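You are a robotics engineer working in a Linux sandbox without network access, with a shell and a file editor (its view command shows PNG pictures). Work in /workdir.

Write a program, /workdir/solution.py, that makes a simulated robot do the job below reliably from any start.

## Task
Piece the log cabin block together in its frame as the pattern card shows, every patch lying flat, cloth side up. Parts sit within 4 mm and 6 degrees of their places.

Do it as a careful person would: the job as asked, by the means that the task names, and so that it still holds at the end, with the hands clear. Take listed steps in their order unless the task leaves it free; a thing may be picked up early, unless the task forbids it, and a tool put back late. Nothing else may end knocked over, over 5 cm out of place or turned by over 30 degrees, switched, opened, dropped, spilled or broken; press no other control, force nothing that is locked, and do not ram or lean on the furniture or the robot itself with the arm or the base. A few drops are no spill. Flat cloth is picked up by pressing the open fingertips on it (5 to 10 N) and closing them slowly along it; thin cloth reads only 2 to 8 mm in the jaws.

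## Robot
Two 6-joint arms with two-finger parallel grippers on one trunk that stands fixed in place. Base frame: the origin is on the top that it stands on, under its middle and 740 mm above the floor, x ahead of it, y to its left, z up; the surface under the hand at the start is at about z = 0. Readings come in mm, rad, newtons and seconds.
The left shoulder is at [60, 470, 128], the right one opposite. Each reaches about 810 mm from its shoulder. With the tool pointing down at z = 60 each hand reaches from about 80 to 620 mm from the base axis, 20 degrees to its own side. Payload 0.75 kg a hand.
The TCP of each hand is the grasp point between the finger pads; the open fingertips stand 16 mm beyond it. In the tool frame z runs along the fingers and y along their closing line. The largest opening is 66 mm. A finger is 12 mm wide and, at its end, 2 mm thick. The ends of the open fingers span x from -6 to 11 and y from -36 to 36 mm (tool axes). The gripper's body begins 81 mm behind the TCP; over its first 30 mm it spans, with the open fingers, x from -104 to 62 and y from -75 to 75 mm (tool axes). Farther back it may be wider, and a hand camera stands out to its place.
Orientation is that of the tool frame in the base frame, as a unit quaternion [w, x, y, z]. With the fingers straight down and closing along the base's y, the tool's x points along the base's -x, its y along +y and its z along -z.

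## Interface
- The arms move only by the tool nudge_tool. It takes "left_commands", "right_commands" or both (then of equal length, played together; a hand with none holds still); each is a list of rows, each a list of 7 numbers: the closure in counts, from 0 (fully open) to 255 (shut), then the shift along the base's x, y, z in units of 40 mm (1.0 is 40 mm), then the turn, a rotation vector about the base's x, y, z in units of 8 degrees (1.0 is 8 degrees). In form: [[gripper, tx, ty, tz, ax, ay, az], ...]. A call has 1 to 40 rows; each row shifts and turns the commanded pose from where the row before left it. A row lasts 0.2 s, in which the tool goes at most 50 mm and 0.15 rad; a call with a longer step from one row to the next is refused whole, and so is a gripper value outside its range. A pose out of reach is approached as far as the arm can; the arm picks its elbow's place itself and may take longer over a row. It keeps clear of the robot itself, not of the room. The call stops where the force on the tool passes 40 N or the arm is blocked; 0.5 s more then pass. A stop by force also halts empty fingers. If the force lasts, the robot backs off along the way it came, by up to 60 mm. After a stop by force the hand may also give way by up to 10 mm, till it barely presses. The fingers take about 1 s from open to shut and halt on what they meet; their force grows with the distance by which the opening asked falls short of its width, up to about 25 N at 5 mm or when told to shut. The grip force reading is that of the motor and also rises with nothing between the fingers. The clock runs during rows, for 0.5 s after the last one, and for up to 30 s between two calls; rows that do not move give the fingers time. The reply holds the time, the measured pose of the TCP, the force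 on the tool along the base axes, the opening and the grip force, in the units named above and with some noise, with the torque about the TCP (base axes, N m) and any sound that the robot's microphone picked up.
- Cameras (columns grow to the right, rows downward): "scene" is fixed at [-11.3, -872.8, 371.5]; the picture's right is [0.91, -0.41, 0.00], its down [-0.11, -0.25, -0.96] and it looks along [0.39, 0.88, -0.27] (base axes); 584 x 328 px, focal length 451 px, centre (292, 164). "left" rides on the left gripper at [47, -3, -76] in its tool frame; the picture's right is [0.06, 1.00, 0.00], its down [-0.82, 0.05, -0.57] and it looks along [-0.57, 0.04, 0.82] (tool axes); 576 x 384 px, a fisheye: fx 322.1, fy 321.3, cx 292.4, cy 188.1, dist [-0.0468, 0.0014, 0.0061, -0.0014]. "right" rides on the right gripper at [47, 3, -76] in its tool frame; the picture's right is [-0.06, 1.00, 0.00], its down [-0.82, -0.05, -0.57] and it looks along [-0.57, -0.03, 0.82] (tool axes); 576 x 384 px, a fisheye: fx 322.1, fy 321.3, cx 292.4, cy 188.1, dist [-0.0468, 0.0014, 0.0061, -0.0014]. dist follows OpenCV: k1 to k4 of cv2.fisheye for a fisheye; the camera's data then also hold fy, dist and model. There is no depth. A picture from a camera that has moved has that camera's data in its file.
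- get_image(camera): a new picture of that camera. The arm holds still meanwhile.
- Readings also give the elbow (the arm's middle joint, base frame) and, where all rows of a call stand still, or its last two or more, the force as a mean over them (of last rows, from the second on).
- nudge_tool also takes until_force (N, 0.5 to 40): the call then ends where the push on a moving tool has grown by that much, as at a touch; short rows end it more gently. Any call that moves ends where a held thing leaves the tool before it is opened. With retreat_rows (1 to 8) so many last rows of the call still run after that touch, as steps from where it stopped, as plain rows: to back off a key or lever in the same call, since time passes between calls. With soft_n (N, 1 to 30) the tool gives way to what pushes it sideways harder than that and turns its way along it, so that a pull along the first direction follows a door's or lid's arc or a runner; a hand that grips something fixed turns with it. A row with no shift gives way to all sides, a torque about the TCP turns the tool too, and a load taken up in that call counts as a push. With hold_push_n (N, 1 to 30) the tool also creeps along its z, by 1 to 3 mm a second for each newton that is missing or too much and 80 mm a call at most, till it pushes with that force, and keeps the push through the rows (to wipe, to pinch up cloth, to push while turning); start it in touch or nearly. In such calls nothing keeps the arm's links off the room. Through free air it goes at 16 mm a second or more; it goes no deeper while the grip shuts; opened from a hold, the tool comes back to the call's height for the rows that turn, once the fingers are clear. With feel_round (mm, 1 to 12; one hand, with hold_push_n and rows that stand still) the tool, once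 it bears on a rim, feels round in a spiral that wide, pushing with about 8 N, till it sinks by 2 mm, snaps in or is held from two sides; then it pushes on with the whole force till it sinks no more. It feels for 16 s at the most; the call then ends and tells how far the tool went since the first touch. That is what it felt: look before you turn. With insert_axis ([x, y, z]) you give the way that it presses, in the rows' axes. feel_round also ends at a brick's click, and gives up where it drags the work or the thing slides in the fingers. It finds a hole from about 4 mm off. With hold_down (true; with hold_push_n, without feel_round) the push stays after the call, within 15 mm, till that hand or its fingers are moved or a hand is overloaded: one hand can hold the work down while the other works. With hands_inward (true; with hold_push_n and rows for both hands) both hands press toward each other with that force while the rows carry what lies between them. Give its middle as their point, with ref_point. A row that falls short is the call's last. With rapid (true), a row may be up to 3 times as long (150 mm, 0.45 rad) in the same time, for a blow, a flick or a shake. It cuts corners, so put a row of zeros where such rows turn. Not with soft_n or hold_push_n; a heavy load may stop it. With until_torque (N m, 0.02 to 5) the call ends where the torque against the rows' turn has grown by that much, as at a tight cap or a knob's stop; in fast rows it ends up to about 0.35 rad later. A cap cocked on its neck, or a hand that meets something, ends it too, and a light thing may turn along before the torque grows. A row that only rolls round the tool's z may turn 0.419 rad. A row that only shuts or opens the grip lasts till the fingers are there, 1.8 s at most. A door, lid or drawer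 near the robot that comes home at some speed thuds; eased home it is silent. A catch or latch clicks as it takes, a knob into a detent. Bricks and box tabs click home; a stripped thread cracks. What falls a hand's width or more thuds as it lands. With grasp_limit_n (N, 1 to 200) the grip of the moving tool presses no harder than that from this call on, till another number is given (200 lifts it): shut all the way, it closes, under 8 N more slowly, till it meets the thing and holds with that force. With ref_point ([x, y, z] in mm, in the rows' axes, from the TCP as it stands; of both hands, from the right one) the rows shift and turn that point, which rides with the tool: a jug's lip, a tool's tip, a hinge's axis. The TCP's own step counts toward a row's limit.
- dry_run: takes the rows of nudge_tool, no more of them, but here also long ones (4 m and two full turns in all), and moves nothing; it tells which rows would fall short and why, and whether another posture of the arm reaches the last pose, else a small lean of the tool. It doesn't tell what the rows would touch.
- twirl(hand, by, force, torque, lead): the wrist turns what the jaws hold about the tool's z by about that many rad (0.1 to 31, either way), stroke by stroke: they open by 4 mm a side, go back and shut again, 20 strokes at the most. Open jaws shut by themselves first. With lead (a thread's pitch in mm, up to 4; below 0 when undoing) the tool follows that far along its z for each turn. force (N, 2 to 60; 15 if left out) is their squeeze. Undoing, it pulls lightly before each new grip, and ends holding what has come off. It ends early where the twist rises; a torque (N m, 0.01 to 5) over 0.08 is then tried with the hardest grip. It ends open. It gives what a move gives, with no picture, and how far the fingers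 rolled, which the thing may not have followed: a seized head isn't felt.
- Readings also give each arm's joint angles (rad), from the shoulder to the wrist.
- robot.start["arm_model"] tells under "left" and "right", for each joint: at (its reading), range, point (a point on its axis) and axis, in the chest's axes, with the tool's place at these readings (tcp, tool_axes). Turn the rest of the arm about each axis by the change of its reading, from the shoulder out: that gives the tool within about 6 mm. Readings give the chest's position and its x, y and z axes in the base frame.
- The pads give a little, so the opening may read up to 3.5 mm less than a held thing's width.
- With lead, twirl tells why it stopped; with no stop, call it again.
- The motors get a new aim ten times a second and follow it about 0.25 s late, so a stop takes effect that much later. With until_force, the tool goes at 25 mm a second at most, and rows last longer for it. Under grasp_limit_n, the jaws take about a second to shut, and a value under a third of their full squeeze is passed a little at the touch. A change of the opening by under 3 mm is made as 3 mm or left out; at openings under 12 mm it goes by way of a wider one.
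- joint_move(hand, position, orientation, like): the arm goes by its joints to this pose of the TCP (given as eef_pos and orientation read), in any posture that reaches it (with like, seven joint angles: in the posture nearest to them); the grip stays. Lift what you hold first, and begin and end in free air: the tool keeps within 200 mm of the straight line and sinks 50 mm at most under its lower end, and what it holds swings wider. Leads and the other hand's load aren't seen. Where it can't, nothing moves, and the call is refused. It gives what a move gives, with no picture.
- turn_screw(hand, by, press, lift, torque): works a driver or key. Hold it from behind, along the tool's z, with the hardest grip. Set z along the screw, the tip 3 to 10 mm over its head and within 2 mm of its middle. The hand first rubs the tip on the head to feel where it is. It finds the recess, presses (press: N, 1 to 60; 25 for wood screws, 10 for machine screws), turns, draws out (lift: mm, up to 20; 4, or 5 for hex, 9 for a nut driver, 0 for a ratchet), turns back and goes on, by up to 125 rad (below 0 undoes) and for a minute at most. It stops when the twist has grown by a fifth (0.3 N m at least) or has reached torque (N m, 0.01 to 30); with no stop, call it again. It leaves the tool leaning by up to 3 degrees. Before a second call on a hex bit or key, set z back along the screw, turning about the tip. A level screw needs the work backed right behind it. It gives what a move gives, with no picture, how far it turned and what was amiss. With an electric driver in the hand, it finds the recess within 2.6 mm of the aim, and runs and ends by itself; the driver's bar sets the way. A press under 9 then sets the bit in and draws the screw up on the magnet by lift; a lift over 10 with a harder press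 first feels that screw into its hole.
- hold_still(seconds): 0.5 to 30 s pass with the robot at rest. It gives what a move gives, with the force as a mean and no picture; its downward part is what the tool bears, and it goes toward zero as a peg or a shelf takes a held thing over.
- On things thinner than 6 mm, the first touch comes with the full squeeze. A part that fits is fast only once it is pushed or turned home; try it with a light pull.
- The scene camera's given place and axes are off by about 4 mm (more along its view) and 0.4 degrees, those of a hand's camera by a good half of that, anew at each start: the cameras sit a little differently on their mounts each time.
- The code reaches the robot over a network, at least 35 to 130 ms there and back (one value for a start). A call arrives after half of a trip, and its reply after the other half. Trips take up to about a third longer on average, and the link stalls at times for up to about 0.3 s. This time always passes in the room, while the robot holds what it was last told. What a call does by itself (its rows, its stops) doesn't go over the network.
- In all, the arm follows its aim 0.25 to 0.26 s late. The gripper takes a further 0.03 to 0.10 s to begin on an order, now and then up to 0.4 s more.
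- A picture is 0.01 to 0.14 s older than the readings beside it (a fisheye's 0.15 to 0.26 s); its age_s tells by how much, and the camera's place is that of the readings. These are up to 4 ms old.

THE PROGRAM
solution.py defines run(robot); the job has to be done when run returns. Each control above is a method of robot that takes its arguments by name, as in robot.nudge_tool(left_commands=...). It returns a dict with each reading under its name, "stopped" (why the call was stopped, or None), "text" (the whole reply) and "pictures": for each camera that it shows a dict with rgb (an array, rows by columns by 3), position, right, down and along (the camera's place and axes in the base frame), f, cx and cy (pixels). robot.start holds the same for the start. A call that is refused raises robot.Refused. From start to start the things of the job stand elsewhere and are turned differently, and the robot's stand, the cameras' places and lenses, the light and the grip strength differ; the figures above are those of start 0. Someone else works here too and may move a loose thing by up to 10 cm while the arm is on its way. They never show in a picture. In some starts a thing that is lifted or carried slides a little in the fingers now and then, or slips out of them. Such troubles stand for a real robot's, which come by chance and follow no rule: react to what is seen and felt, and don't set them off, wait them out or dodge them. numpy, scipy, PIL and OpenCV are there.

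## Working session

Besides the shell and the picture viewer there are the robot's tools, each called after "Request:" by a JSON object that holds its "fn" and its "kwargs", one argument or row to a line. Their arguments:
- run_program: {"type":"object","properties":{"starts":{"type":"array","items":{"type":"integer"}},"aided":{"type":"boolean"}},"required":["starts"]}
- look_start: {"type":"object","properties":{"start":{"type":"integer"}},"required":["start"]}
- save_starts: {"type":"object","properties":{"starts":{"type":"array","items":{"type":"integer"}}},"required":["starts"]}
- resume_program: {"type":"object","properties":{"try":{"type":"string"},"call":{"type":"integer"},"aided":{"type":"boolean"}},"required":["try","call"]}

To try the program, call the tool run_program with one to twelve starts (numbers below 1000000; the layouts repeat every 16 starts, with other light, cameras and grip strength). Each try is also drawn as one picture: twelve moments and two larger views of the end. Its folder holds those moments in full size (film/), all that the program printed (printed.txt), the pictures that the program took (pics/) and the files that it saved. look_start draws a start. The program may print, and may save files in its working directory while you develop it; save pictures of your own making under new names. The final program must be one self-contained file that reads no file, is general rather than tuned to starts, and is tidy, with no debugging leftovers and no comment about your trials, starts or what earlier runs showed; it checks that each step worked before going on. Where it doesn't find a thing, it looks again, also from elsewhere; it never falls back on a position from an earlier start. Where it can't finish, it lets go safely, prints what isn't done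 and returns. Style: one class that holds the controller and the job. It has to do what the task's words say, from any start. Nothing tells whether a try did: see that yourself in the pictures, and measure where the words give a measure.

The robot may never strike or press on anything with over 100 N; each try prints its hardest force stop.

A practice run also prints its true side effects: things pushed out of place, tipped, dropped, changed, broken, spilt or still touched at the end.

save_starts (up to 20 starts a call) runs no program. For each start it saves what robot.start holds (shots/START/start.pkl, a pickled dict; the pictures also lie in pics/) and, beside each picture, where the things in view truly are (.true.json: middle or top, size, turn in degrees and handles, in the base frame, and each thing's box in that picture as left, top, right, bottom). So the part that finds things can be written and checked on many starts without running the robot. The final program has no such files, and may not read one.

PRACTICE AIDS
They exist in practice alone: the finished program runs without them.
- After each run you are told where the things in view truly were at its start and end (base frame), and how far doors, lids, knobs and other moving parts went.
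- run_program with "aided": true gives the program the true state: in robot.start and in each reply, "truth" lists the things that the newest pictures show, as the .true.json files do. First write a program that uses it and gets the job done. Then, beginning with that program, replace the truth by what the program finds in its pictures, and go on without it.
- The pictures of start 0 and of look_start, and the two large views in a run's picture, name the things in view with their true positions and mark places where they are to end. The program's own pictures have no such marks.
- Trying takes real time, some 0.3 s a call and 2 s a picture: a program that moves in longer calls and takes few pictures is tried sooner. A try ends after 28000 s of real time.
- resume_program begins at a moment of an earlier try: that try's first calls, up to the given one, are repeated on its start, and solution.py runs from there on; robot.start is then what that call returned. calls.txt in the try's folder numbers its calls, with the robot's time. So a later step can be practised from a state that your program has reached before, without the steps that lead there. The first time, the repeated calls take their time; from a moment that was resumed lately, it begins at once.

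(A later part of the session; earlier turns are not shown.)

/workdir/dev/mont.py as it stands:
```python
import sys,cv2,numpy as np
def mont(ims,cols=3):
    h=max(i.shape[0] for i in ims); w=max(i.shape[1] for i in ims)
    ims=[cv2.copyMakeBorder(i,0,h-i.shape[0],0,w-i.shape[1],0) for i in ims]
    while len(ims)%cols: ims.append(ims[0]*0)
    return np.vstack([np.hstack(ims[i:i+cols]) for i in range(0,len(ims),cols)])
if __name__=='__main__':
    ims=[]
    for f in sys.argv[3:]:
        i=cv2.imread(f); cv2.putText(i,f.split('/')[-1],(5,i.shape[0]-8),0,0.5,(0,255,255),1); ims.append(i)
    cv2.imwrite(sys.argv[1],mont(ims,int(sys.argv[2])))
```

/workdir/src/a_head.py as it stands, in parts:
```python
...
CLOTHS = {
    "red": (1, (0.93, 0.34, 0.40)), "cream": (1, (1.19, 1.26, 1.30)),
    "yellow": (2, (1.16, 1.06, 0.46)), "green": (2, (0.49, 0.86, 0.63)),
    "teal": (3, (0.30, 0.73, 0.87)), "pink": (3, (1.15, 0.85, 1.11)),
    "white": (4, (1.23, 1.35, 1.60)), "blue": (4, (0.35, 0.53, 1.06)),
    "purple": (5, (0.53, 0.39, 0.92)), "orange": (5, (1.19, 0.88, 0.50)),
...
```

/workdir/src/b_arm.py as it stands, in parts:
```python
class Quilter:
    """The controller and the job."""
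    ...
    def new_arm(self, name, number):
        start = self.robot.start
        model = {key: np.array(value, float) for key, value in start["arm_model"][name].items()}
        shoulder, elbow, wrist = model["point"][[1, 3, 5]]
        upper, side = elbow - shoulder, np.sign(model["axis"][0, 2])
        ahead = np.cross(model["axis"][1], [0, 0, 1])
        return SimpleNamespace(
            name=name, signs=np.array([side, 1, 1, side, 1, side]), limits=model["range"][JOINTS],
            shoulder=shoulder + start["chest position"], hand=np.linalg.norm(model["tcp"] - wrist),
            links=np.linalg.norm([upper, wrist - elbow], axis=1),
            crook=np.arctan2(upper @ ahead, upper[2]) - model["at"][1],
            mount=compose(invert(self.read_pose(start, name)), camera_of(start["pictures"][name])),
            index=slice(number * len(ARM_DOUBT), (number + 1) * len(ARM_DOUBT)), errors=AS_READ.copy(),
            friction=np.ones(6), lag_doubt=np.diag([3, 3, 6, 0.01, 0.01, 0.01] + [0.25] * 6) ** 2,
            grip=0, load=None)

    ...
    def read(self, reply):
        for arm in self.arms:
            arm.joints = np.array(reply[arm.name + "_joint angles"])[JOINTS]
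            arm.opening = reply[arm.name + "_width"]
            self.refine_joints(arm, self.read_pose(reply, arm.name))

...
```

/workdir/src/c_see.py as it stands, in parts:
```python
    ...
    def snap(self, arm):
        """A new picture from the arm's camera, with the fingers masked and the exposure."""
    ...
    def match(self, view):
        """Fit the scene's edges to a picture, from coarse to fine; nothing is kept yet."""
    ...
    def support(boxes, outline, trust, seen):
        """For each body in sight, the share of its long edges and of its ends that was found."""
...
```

Request:
{"fn": "run_program", "kwargs": {
  "starts": [0],
  "aided": true
}}

```text
start 0: the program ran to its end; ended at 137 s after 73 calls; force stops 0; side effects: none; picture: runs/007_start0/film.png
truly, at the start (base frame, mm): red patch square middle [516.0, -73.0, 9.0], turned -160.0 degrees; cream patch square middle [390.0, -148.0, 9.0], turned 84.0 degrees; yellow patch strip middle [220.0, 389.0, 9.0], turned 78.0 degrees; green patch strip middle [499.0, -381.0, 9.0], turned -113.0 degrees; teal patch strip middle [531.0, -273.0, 9.0], turned -98.0 degrees; pink patch strip middle [525.0, 365.0, 9.0], turned -39.0 degrees; white patch strip middle [439.0, -254.0, 9.0], turned 38.0 degrees; blue patch strip middle [372.0, 520.0, 9.0], turned -153.0 degrees; purple patch strip middle [531.0, 208.0, 9.0], turned 91.0 degrees; orange patch strip middle [256.0, -180.0, 9.0], turned -30.0 degrees; beige patch strip middle [363.0, 319.0, 9.0], turned -30.0 degrees; brown patch strip middle [269.0, -359.0, 9.0], turned 177.0 degrees; black patch strip middle [261.0, 176.0, 9.0], turned 2.0 degrees; block frame middle [360.0, 5.0, 9.0], turned -90.0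 degrees; pattern card middle [676.0, 16.0, 133.0], turned -90.0 degrees
truly, at the end (base frame, mm): red patch square middle [516.0, -73.0, 9.0], turned -160.0 degrees; cream patch square middle [390.0, -148.0, 9.0], turned 84.0 degrees; green patch strip middle [499.0, -381.0, 9.0], turned -113.0 degrees; teal patch strip middle [531.0, -273.0, 9.0], turned -98.0 degrees; pink patch strip middle [525.0, 365.0, 9.0], turned -39.0 degrees; white patch strip middle [439.0, -254.0, 9.0], turned 38.0 degrees; blue patch strip middle [372.0, 520.0, 9.0], turned -153.0 degrees; purple patch strip middle [531.0, 208.0, 9.0], turned 91.0 degrees; orange patch strip middle [256.0, -180.0, 9.0], turned -30.0 degrees; beige patch strip middle [363.0, 319.0, 9.0], turned -30.0 degrees; brown patch strip middle [277.0, -336.0, 9.0], turned -177.0 degrees; black patch strip middle [275.0, 4.0, 17.0], turned -90.0 degrees; block frame middle [360.0, 5.0, 9.0], turned -90.0 degrees
0.2] [-0.  0.  1.] bla:0.5/0.9 fra:0.9/0.8 ora:0.9/0.9 ('held', array([ 5.33,  0.07, 13.71]), array([-10., -17.,  -2.]))
[115 #59]   settle True (1.2 0.4 -0.5|3) (0.5 0.1 -0.7|1)
[119 #63] look l dcam [ 0.6  0.6 -0.3] [-0.  1. -1.] bla:0.5/0.9 bro:0.9/nan cre:0.9/nan fra:0.9/0.8 gre:nan/nan ora:0.9/0.9 whi:0.9/nan 
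[119 #63] PLACED black est [-1.11 -1.85] -0.1 true [-1. -1.] 17.0 0.0 0
[119 #63] ==== brown right cost 3.0 final False lean 0 [ 4.   0.  16.7] [159.86   5.28   9.  ]
[124 #64]   travel l [300. 469. 259.] err [-0.1 -0.8  1.3] [-1. -1. -8.] fr [1.13 1.   0.85 0.98 0.99 1.02]
[127 #65]   travel r [ 201. -362.  149.] err [-0.4 -0.2  0.6] [ 1.  0. -0.] fr [1.   0.98 1.03 0.99 1.01 1.02]
[127 #66] look r dcam [ 0.5  0.4 -0.4] [-2. -3.  0.] bro:0.9/0.6 fra:0.8/0.7 gre:0.9/0.9 ora:0.8/0.9 tea:0.9/nan whi:0.9/0.9 
[130 #67]   travel r [ 273. -358.   55.] err [-0.6  0.6  1.5] [ 5. -8.  5.] fr [1.03 1.01 1.03 1.   1.   1.  ]
[130 #68] look r dcam [ 0.3 -0.5 -0. ] [ 1. -0. -2.] bro:0.9/0.9 gre:0.9/0.8 ora:0.8/nan tea:0.9/0.8 
[131 #69]   settle True (1.6 0.9 0.4|0)
[132 #70]   settle True (1.0 0.4 0.7|-0)
[134 #71] width 26.3
STOP stopped in row 5 (right hand): the held thing left the tool; the commanded pose is now the measured one | t: 137.4 ; left_eef_pos: [298.2, 466.1, 260.0] ; left_orientation: [0.018, 0.017, 0.999, -0.024] ; left_contact_force: [0.9, -0.8, -0.1] ; left_wrist_torque: [-0.05, -0.05, -0.03] ; left_width: 65.9 ; left_finger_force: 0.1 ; left_joint angles: [-0.024, -0.415, 0.0, 1.876, 0.049, 1.648, -0.056] ; left_elbow: [-7.1,
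Traceback (most recent call last):
  File "solution.py", line 1051, in run
    q.lay(patch, move)
    ~~~~~^^^^^^^^^^^^^
  File "solution.py", line 911, in lay
    self.travel(arm, self.within_reach(arm, tool_for(raised(way()[0], CARRY_HEIGHT - FLOOR))))
    ~~~~~~~~~~~^^^^^^^^^^^^^^^^^^^^^^^^^^^^^^^^^^^^^^^^^^^^^^^^^^^^^^^^^^^^^^^^^^^^^^^^^^^^^^^
  File "solution.py", line 996, in travel
    super().travel(arm, goal)
    ~~~~~~~~~~~~~~^^^^^^^^^^^
  File "solution.py", line 508, in travel
    return self.follow(arm, path + [goal])
           ~~~~~~~~~~~^^^^^^^^^^^^^^^^^^^^
  File "solution.py", line 408, in follow
    self.play(arm, rows)
    ~~~~~~~~~^^^^^^^^^^^
  File "solution.py", line 387, in play
    raise Trouble(f"the {arm.name} arm stopped: {reply['stopped']}")
<run_path>.Trouble: the right arm stopped: stopped in row 5 (right hand): the held thing left the tool; the commanded pose is now the measured one
```

```bash
cd /workdir && cut -c1-230 runs/007_start0/printed.txt | head -62; ls runs/007_start0/pics | tail -24
```

```text
[2 #1]   travel r [ 301. -469.  256.] err [ 0.6  0.7 -2. ] [-4.  5.  0.] fr [1.   1.01 0.99 1.   1.   1.  ]
[6 #2]   travel l [316.  88. 186.] err [ 0.7 -0.1 -2.6] [ 9. -5. -0.] fr [1.   1.03 0.99 0.99 1.   1.  ]
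[6 #3] tips True [ 0.24  0.05 -1.98  0.   -0.   -0.  ]
[6 #3] look l dcam [-2.5 -1.  -0.6] [ 50. -40.  17.] fra:0.7/0.7 
[10 #4]   travel l [266.   9. 186.] err [-0.3 -0.2 -2.1] [-4.  4. -2.] fr [1.   1.01 1.01 0.97 1.02 1.01]
[10 #5] look l dcam [6.2 1.1 2.4] [12. 19. -2.] fra:0.8/0.8 
[15 #6]   travel l [387.  98. 188.] err [-0.4  0.3 -0.2] [-4. -6.  0.] fr [1.01 0.98 1.   0.96 1.   1.01]
[15 #7] look l dcam [ 1.1 -2.1 -1.5] [ 2. 10.  7.] fra:0.8/0.8 
[20 #8]   travel l [348.  10. 211.] err [ 1.7 -1.   1.3] [-2. -3. -0.] fr [1.02 0.98 1.01 0.96 1.   1.01]
[20 #9] look l dcam [-0.   0.4 -0.3] [-0.  0.  2.] fra:0.9/0.9 
[29 #10]   travel l [401.   3. 191.] err [ 1.4 -0.5  1.6] [ -1. -10.  -3.] fr [1.01 0.98 0.99 0.95 1.01 1.02]
[29 #11] look l dcam [-0.3 -1.6  0.6] [-9. -0.  1.] bei:0.9/0.9 fra:0.7/0.8 gre:0.9/0.9 pin:0.9/nan pur:0.9/0.9 red:0.9/0.9 tea:0.8/0.8 whi:0.9/0.6 
[35 #12]   travel l [473. 164. 299.] err [-0.4 -0.4  0.4] [-8. -6.  0.] fr [1.01 0.97 0.99 0.94 1.   1.02]
[35 #13] look l dcam [ 1.1  0.6 -1.9] [ 2. -2. -2.] bei:0.5/0.9 bla:0.9/0.9 fra:0.9/0.8 ora:0.9/nan pin:0.7/0.8 pur:0.8/0.9 yel:0.9/0.9 
[38 #14]   travel l [524. 374. 298.] err [1.1 0.5 0.6] [-6. -1.  1.] fr [1.01 0.98 0.99 0.97 1.01 1.02]
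[38 #15] look l dcam [-0.7 -0.4  1.9] [ 4. -6.  2.] bei:0.9/nan bla:0.9/0.9 blu:0.9/0.9 cre:nan/0.5 fra:0.8/0.8 pin:0.9/0.9 pur:0.5/0.8 yel:0.9/0.9 
[42 #16]   travel l [208. 387. 298.] err [0.6 0.  0.8] [ 2. -1.  6.] fr [1.   0.98 0.99 0.97 1.01 1.04]
[42 #17] look l dcam [ 1.3  1.1 -0.4] [-1. -3. -2.] bei:0.2/0.8 bla:nan/nan blu:0.8/0.8 pur:0.9/0.8 yel:0.9/0.9 
[46 #18]   travel l [134. 162. 297.] err [-2.5  0.3  0.1] [-7.  2.  1.] fr [1.   1.   1.01 0.99 1.02 1.04]
[46 #19] look l dcam [-0.5 -1.1 -0.5] [ 2.  1. -0.] bei:0.9/nan bla:0.9/0.6 fra:0.9/0.8 pur:0.9/nan red:0.9/nan 
[50 #20]   travel l [303. 470. 258.] err [2.4 0.1 0.3] [-3. -3. -3.] fr [0.99 1.01 1.02 0.99 1.02 1.04]
[54 #21]   travel r [314. -78. 189.] err [-1.1  0.4 -0.5] [ 4.  1. -1.] fr [1.   1.03 1.   0.99 0.99 1.  ]
[54 #22] tips True [-1.05 -0.12  0.35 -0.   -0.    0.  ]
[54 #22] look r dcam [-2.8  1.1 -0.7] [31.  1. 17.] bei:0.9/nan bla:0.9/0.9 blu:0.9/nan cre:0.8/0.8 fra:0.8/0.8 pin:0.9/nan pur:0.9/0.9 tea:0.8/0.7 whi:0.9/0.9 
[58 #23]   travel r [271. -22. 189.] err [ 1.5 -0.1 -0.4] [2. 0. 4.] fr [1.   1.03 1.   1.   1.   1.02]
[58 #24] look r dcam [ 1.3 -0.1 -0.5] [2. 1. 1.] bla:0.9/0.9 bro:0.9/nan fra:0.8/0.8 ora:0.8/0.9 pur:0.9/0.8 red:0.9/0.9 whi:0.9/0.9 
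[63 #25]   travel r [387. -86. 189.] err [ 0.5 -0.8 -0.6] [-6. -3. -3.] fr [1.   1.03 1.   0.98 1.   1.03]
[63 #26] look r dcam [ 0.8 -0.1 -0.9] [0. 4. 1.] bei:0.9/nan bla:0.9/0.9 blu:0.9/nan fra:0.7/0.7 ora:0.9/0.9 pin:0.9/nan red:0.8/0.7 yel:nan/0.9 
[68 #27]   travel r [346.   2. 213.] err [-0.4  1.   2.1] [ 6. -5.  4.] fr [0.98 0.99 1.01 0.98 0.99 1.02]
[68 #28] look r dcam [ 0.4 -0.8 -0. ] [ 2. -1.  0.] bei:0.9/nan bla:0.9/0.9 blu:0.8/nan fra:0.9/0.9 ora:0.8/0.9 red:0.9/0.8 tea:0.9/0.8 yel:0.9/0.9 
[71 #29]   travel r [ 465. -148.  302.] err [ 0.6 -0.6  1.9] [ 2. -9.  0.] fr [0.98 0.96 1.   0.98 1.   1.02]
[71 #30] look r dcam [-0.3 -0.4 -0.2] [-1.  0. -1.] bro:0.9/nan cre:0.9/0.9 fra:0.8/0.8 gre:0.9/nan ora:0.9/0.9 pin:0.9/nan pur:0.8/0.9 red:0.8/0.7 tea:0.8/0.8 whi:0.6/0.8 
[74 #31]   travel r [ 532. -415.  299.] err [ 0.4  0.2 -0. ] [-0. -0.  2.] fr [0.98 0.96 1.   0.98 1.   1.02]
[74 #32] look r dcam [-0.5  0.8 -0. ] [-3. -3.  1.] bro:0.9/0.9 cre:0.8/0.9 fra:0.7/0.9 gre:0.7/0.9 ora:0.7/0.9 tea:0.8/0.8 whi:0.8/0.9 
[78 #33]   travel r [ 240. -449.  300.] err [ 0.5 -0.3  0.9] [ 2. -1.  0.] fr [0.99 0.96 1.   0.99 1.01 1.02]
[78 #34] look r dcam [ 0.4 -0.7  0.3] [ 0. -1. -1.] bro:0.9/0.9 fra:0.8/0.8 gre:0.9/0.9 ora:0.9/0.9 tea:0.9/0.8 
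[81 #35]   travel r [ 190. -179.  299.] err [-0.3 -0.7 -0.1] [1. 0. 1.] fr [0.99 0.97 1.01 0.98 1.01 1.02]
[81 #36] look r dcam [-1.5  0.3 -0.5] [-0. -2. -1.] bla:0.9/nan bro:nan/nan cre:0.9/0.9 fra:0.7/0.8 ora:0.7/0.9 red:0.9/0.9 whi:0.9/0.9 yel:nan/0.9 
[81 #36] ==== black left cost 0.0 final True lean 0 [ 4.   0.  16.7] [275.77   4.72  16.  ]
[87 #37]   travel r [ 301. -469.  259.] err [0.4 1.4 0.5] [-2. -2. -1.] fr [1.   0.98 1.02 0.98 1.01 1.02]
[90 #38]   travel l [186. 178. 161.] err [-0.6 -0.8  0.8] [ 3. -6.  2.] fr [0.99 1.01 1.02 0.99 1.02 1.03]
[90 #39] look l dcam [-0.3  2.2 -1. ] [-2. -3. -2.] bei:0.9/nan bla:0.8/0.6 fra:0.9/0.9 pin:0.9/nan pur:0.7/nan yel:0.8/0.9 
[93 #40]   travel l [265. 176.  54.] err [-0.4 -0.6 -0.1] [-1. -1. -1.] fr [1.   1.01 1.03 0.99 1.02 1.03]
[93 #41] look l dcam [-0.3  0.   0.4] [ 1. -2.  2.] bla:0.9/0.9 fra:0.9/0.8 pur:0.8/nan 
[95 #42]   settle True (-0.1 -0.4 -0.2|-2)
[96 #43]   settle True (0.7 0.2 0.3|2)
[97 #44] width 26.3
[103 #46]   travel l [277.  -0.  78.] err [-0.  -0.9 -0.6] [ 3. -5. -2.] fr [1.02 1.04 1.03 0.96 1.04 1.01]
[103 #47] look l dcam [ 0.1 -0.3  0.4] [-1. -0.  1.] bla:0.8/0.8 bro:0.9/nan fra:nan/0.9 ora:0.9/0.9 ('held', array([ 4.87,  0.13, 14.44]), array([-10.,  -5.,  -0.]))
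[106 #49]   settle True (-0.6 1.8 -1.3|-0) (0.9 0.0 -1.1|1)
[106 #50] look l dcam [-0.2  0.2 -0.1] [-1. -0.  0.] bla:0.8/0.8 fra:0.8/0.9 ora:0.9/0.9 ('held', array([ 5.82,  0.06, 13.97]), array([-13.,  -4.,  -1.]))
[112 #55]   settle True (0.7 1.0 0.2|1) (-0.5 -1.1 -0.1|-5) (-1.0 1.5 0.0|3) (0.6 -0.0 -0.0|2) (-0.2 -0.4 -0.5|-2)
[113 #56]   settle True (-0.6 1.1 0.6|-2)
[113 #57] look l dcam [0.1 0.  0.2] [-0.  0.  1.] bla:0.5/0.9 fra:0.9/0.8 ora:0.9/0.9 ('held', array([ 5.33,  0.07, 13.71]), array([-10., -17.,  -2.]))
[115 #59]   settle True (1.2 0.4 -0.5|3) (0.5 0.1 -0.7|1)
[119 #63] look l dcam [ 0.6  0.6 -0.3] [-0.  1. -1.] bla:0.5/0.9 bro:0.9/nan cre:0.9/nan fra:0.9/0.8 gre:nan/nan ora:0.9/0.9 whi:0.9/nan 
[119 #63] PLACED black est [-1.11 -1.85] -0.1 true [-1. -1.] 17.0 0.0 0
[119 #63] ==== brown right cost 3.0 final False lean 0 [ 4.   0.  16.7] [159.86   5.28   9.  ]
[124 #64]   travel l [300. 469. 259.] err [-0.1 -0.8  1.3] [-1. -1. -8.] fr [1.13 1.   0.85 0.98 0.99 1.02]
[127 #65]   travel r [ 201. -362.  149.] err [-0.4 -0.2  0.6] [ 1.  0. -0.] fr [1.   0.98 1.03 0.99 1.01 1.02]
[127 #66] look r dcam [ 0.5  0.4 -0.4] [-2. -3.  0.] bro:0.9/0.6 fra:0.8/0.7 gre:0.9/0.9 ora:0.8/0.9 tea:0.9/nan whi:0.9/0.9 
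[130 #67]   travel r [ 273. -358.   55.] err [-0.6  0.6  1.5] [ 5. -8.  5.] fr [1.03 1.01 1.03 1.   1.   1.  ]
040_right.json
040_right.png
043_right.json
043_right.png
045_right.json
045_right.png
048_right.json
048_right.png
052_left.json
052_left.png
055_left.json
055_left.png
062_left.json
062_left.png
066_left.json
066_left.png
074_left.json
074_left.png
081_left.json
081_left.png
085_right.json
085_right.png
087_right.json
087_right.png
```

View /workdir/runs/007_start0/film.png

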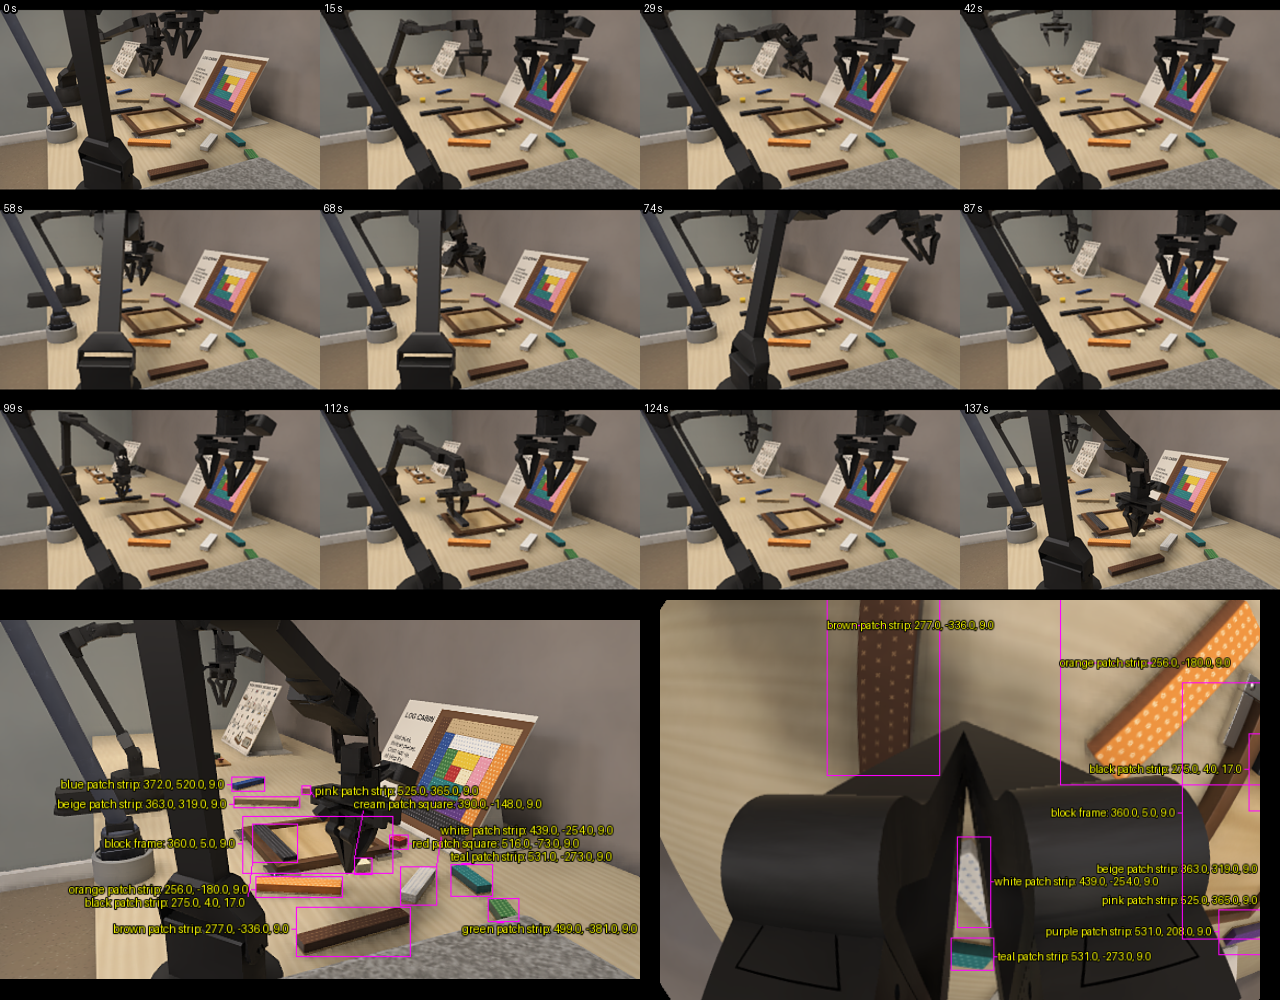

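```bash
cd /workdir/dev && cat > rp.py <<'EOF'
"""replay recorded pictures against the current source"""
import sys,pickle,copy,types,numpy as np,cv2,glob
from mont import mont
def source(extra=()):
    import os
    parts=[p for p in ['a_head','b_arm','c_see','d_find','e_job','f_main','x_dev1'] if os.path.exists(f'/workdir/src/{p}.py')]+list(extra)
    m=types.ModuleType('S'); src=''.join(open(f'/workdir/src/{p}.py').read() for p in parts); open('/tmp/S.py','w').write(src); exec(compile(src,'/tmp/S.py','exec'),m.__dict__); m.time=types.SimpleNamespace(sleep=lambda t:None); return m
S=source()
def load(run): return pickle.load(open(f'/workdir/runs/{run}/log.pkl','rb'))
class One:
    def __init__(s,e): s.e=e
    def get_image(s,camera): return {'pictures':{camera:s.e['picture']}}
def restore(e,after=False):
    q=S.Quilter.__new__(S.Quilter); q.__dict__.update(copy.deepcopy(e['state'])); q.robot=One(e)
    for p in q.patches: p.colour=np.array(S.CLOTHS[p.name][1])
    arm=[a for a in q.arms if a.name==e['arm']][0]
    if after and 'after' in e:
        arm.errors=e['after']['errors'].copy()
        for b in [q.frame,*q.patches]: b.pose=e['after']['poses'][b.name]
    return q,q.snap(arm)
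def draw(q,view,fit,scale=1,gamma=0.8):
    im=(255*(view.lens['rgb'][...,::-1]/255)**gamma).astype(np.uint8); im=cv2.resize(im,None,fx=scale,fy=scale,interpolation=cv2.INTER_CUBIC)
    if hasattr(fit,'outline'):
        o=fit.outline; u=o.pixels[:,2]+o.normals*fit.moved[:,None]
        for p,t,s in zip(u,fit.trust,fit.seen):
            if s: cv2.circle(im,tuple(((p+.5)*scale-.5).round().astype(int).tolist()),1,(0,255,0) if t>0.5 else (0,0,255),-1)
    return im
if __name__=='__main__':
    L=load(sys.argv[1]); ims=[]; sc=float(sys.argv[2])
    for n in map(int,sys.argv[3:]):
        e=[e for e in L if e['n']==n][0]; q,v=restore(e); fit=q.match(v); im=draw(q,v,fit,sc); cv2.putText(im,str(n),(5,im.shape[0]-8),0,0.6,(0,255,255),1); ims.append(im)
        print(n,{k:np.round(x,2) for k,x in fit.support.items()})
    cv2.imwrite('/workdir/pics/a.png',mont(ims,2 if sc>1.2 else 3))
EOF
python3 rp.py 007_start0 1.5 41 47 50 57 63 68
```

```text
41 {np.str_('frame'): array([0.89, 0.82]), np.str_('black'): array([0.87, 0.91]), np.str_('purple'): array([0.84,  nan])}
47 {np.str_('frame'): array([ nan, 0.88]), np.str_('black'): array([0.83, 0.78]), np.str_('orange'): array([0.86, 0.89]), np.str_('brown'): array([0.91,  nan])}
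50 {np.str_('frame'): array([0.85, 0.87]), np.str_('black'): array([0.81, 0.79]), np.str_('orange'): array([0.86, 0.89])}
57 {np.str_('frame'): array([0.87, 0.8 ]), np.str_('black'): array([0.51, 0.89]), np.str_('orange'): array([0.85, 0.89])}
63 {np.str_('white'): array([0.9, nan]), np.str_('frame'): array([0.85, 0.81]), np.str_('cream'): array([0.91,  nan]), np.str_('black'): array([0.51, 0.91]), np.str_('brown'): array([0.9, nan]), np.str_('green'): array([nan, nan]), np.str_('orange'): array([0.86, 0.86])}
68 {np.str_('teal'): array([0.9, 0.8]), np.str_('orange'): array([0.84,  nan]), np.str_('brown'): array([0.86, 0.92]), np.str_('green'): array([0.9 , 0.85])}
```

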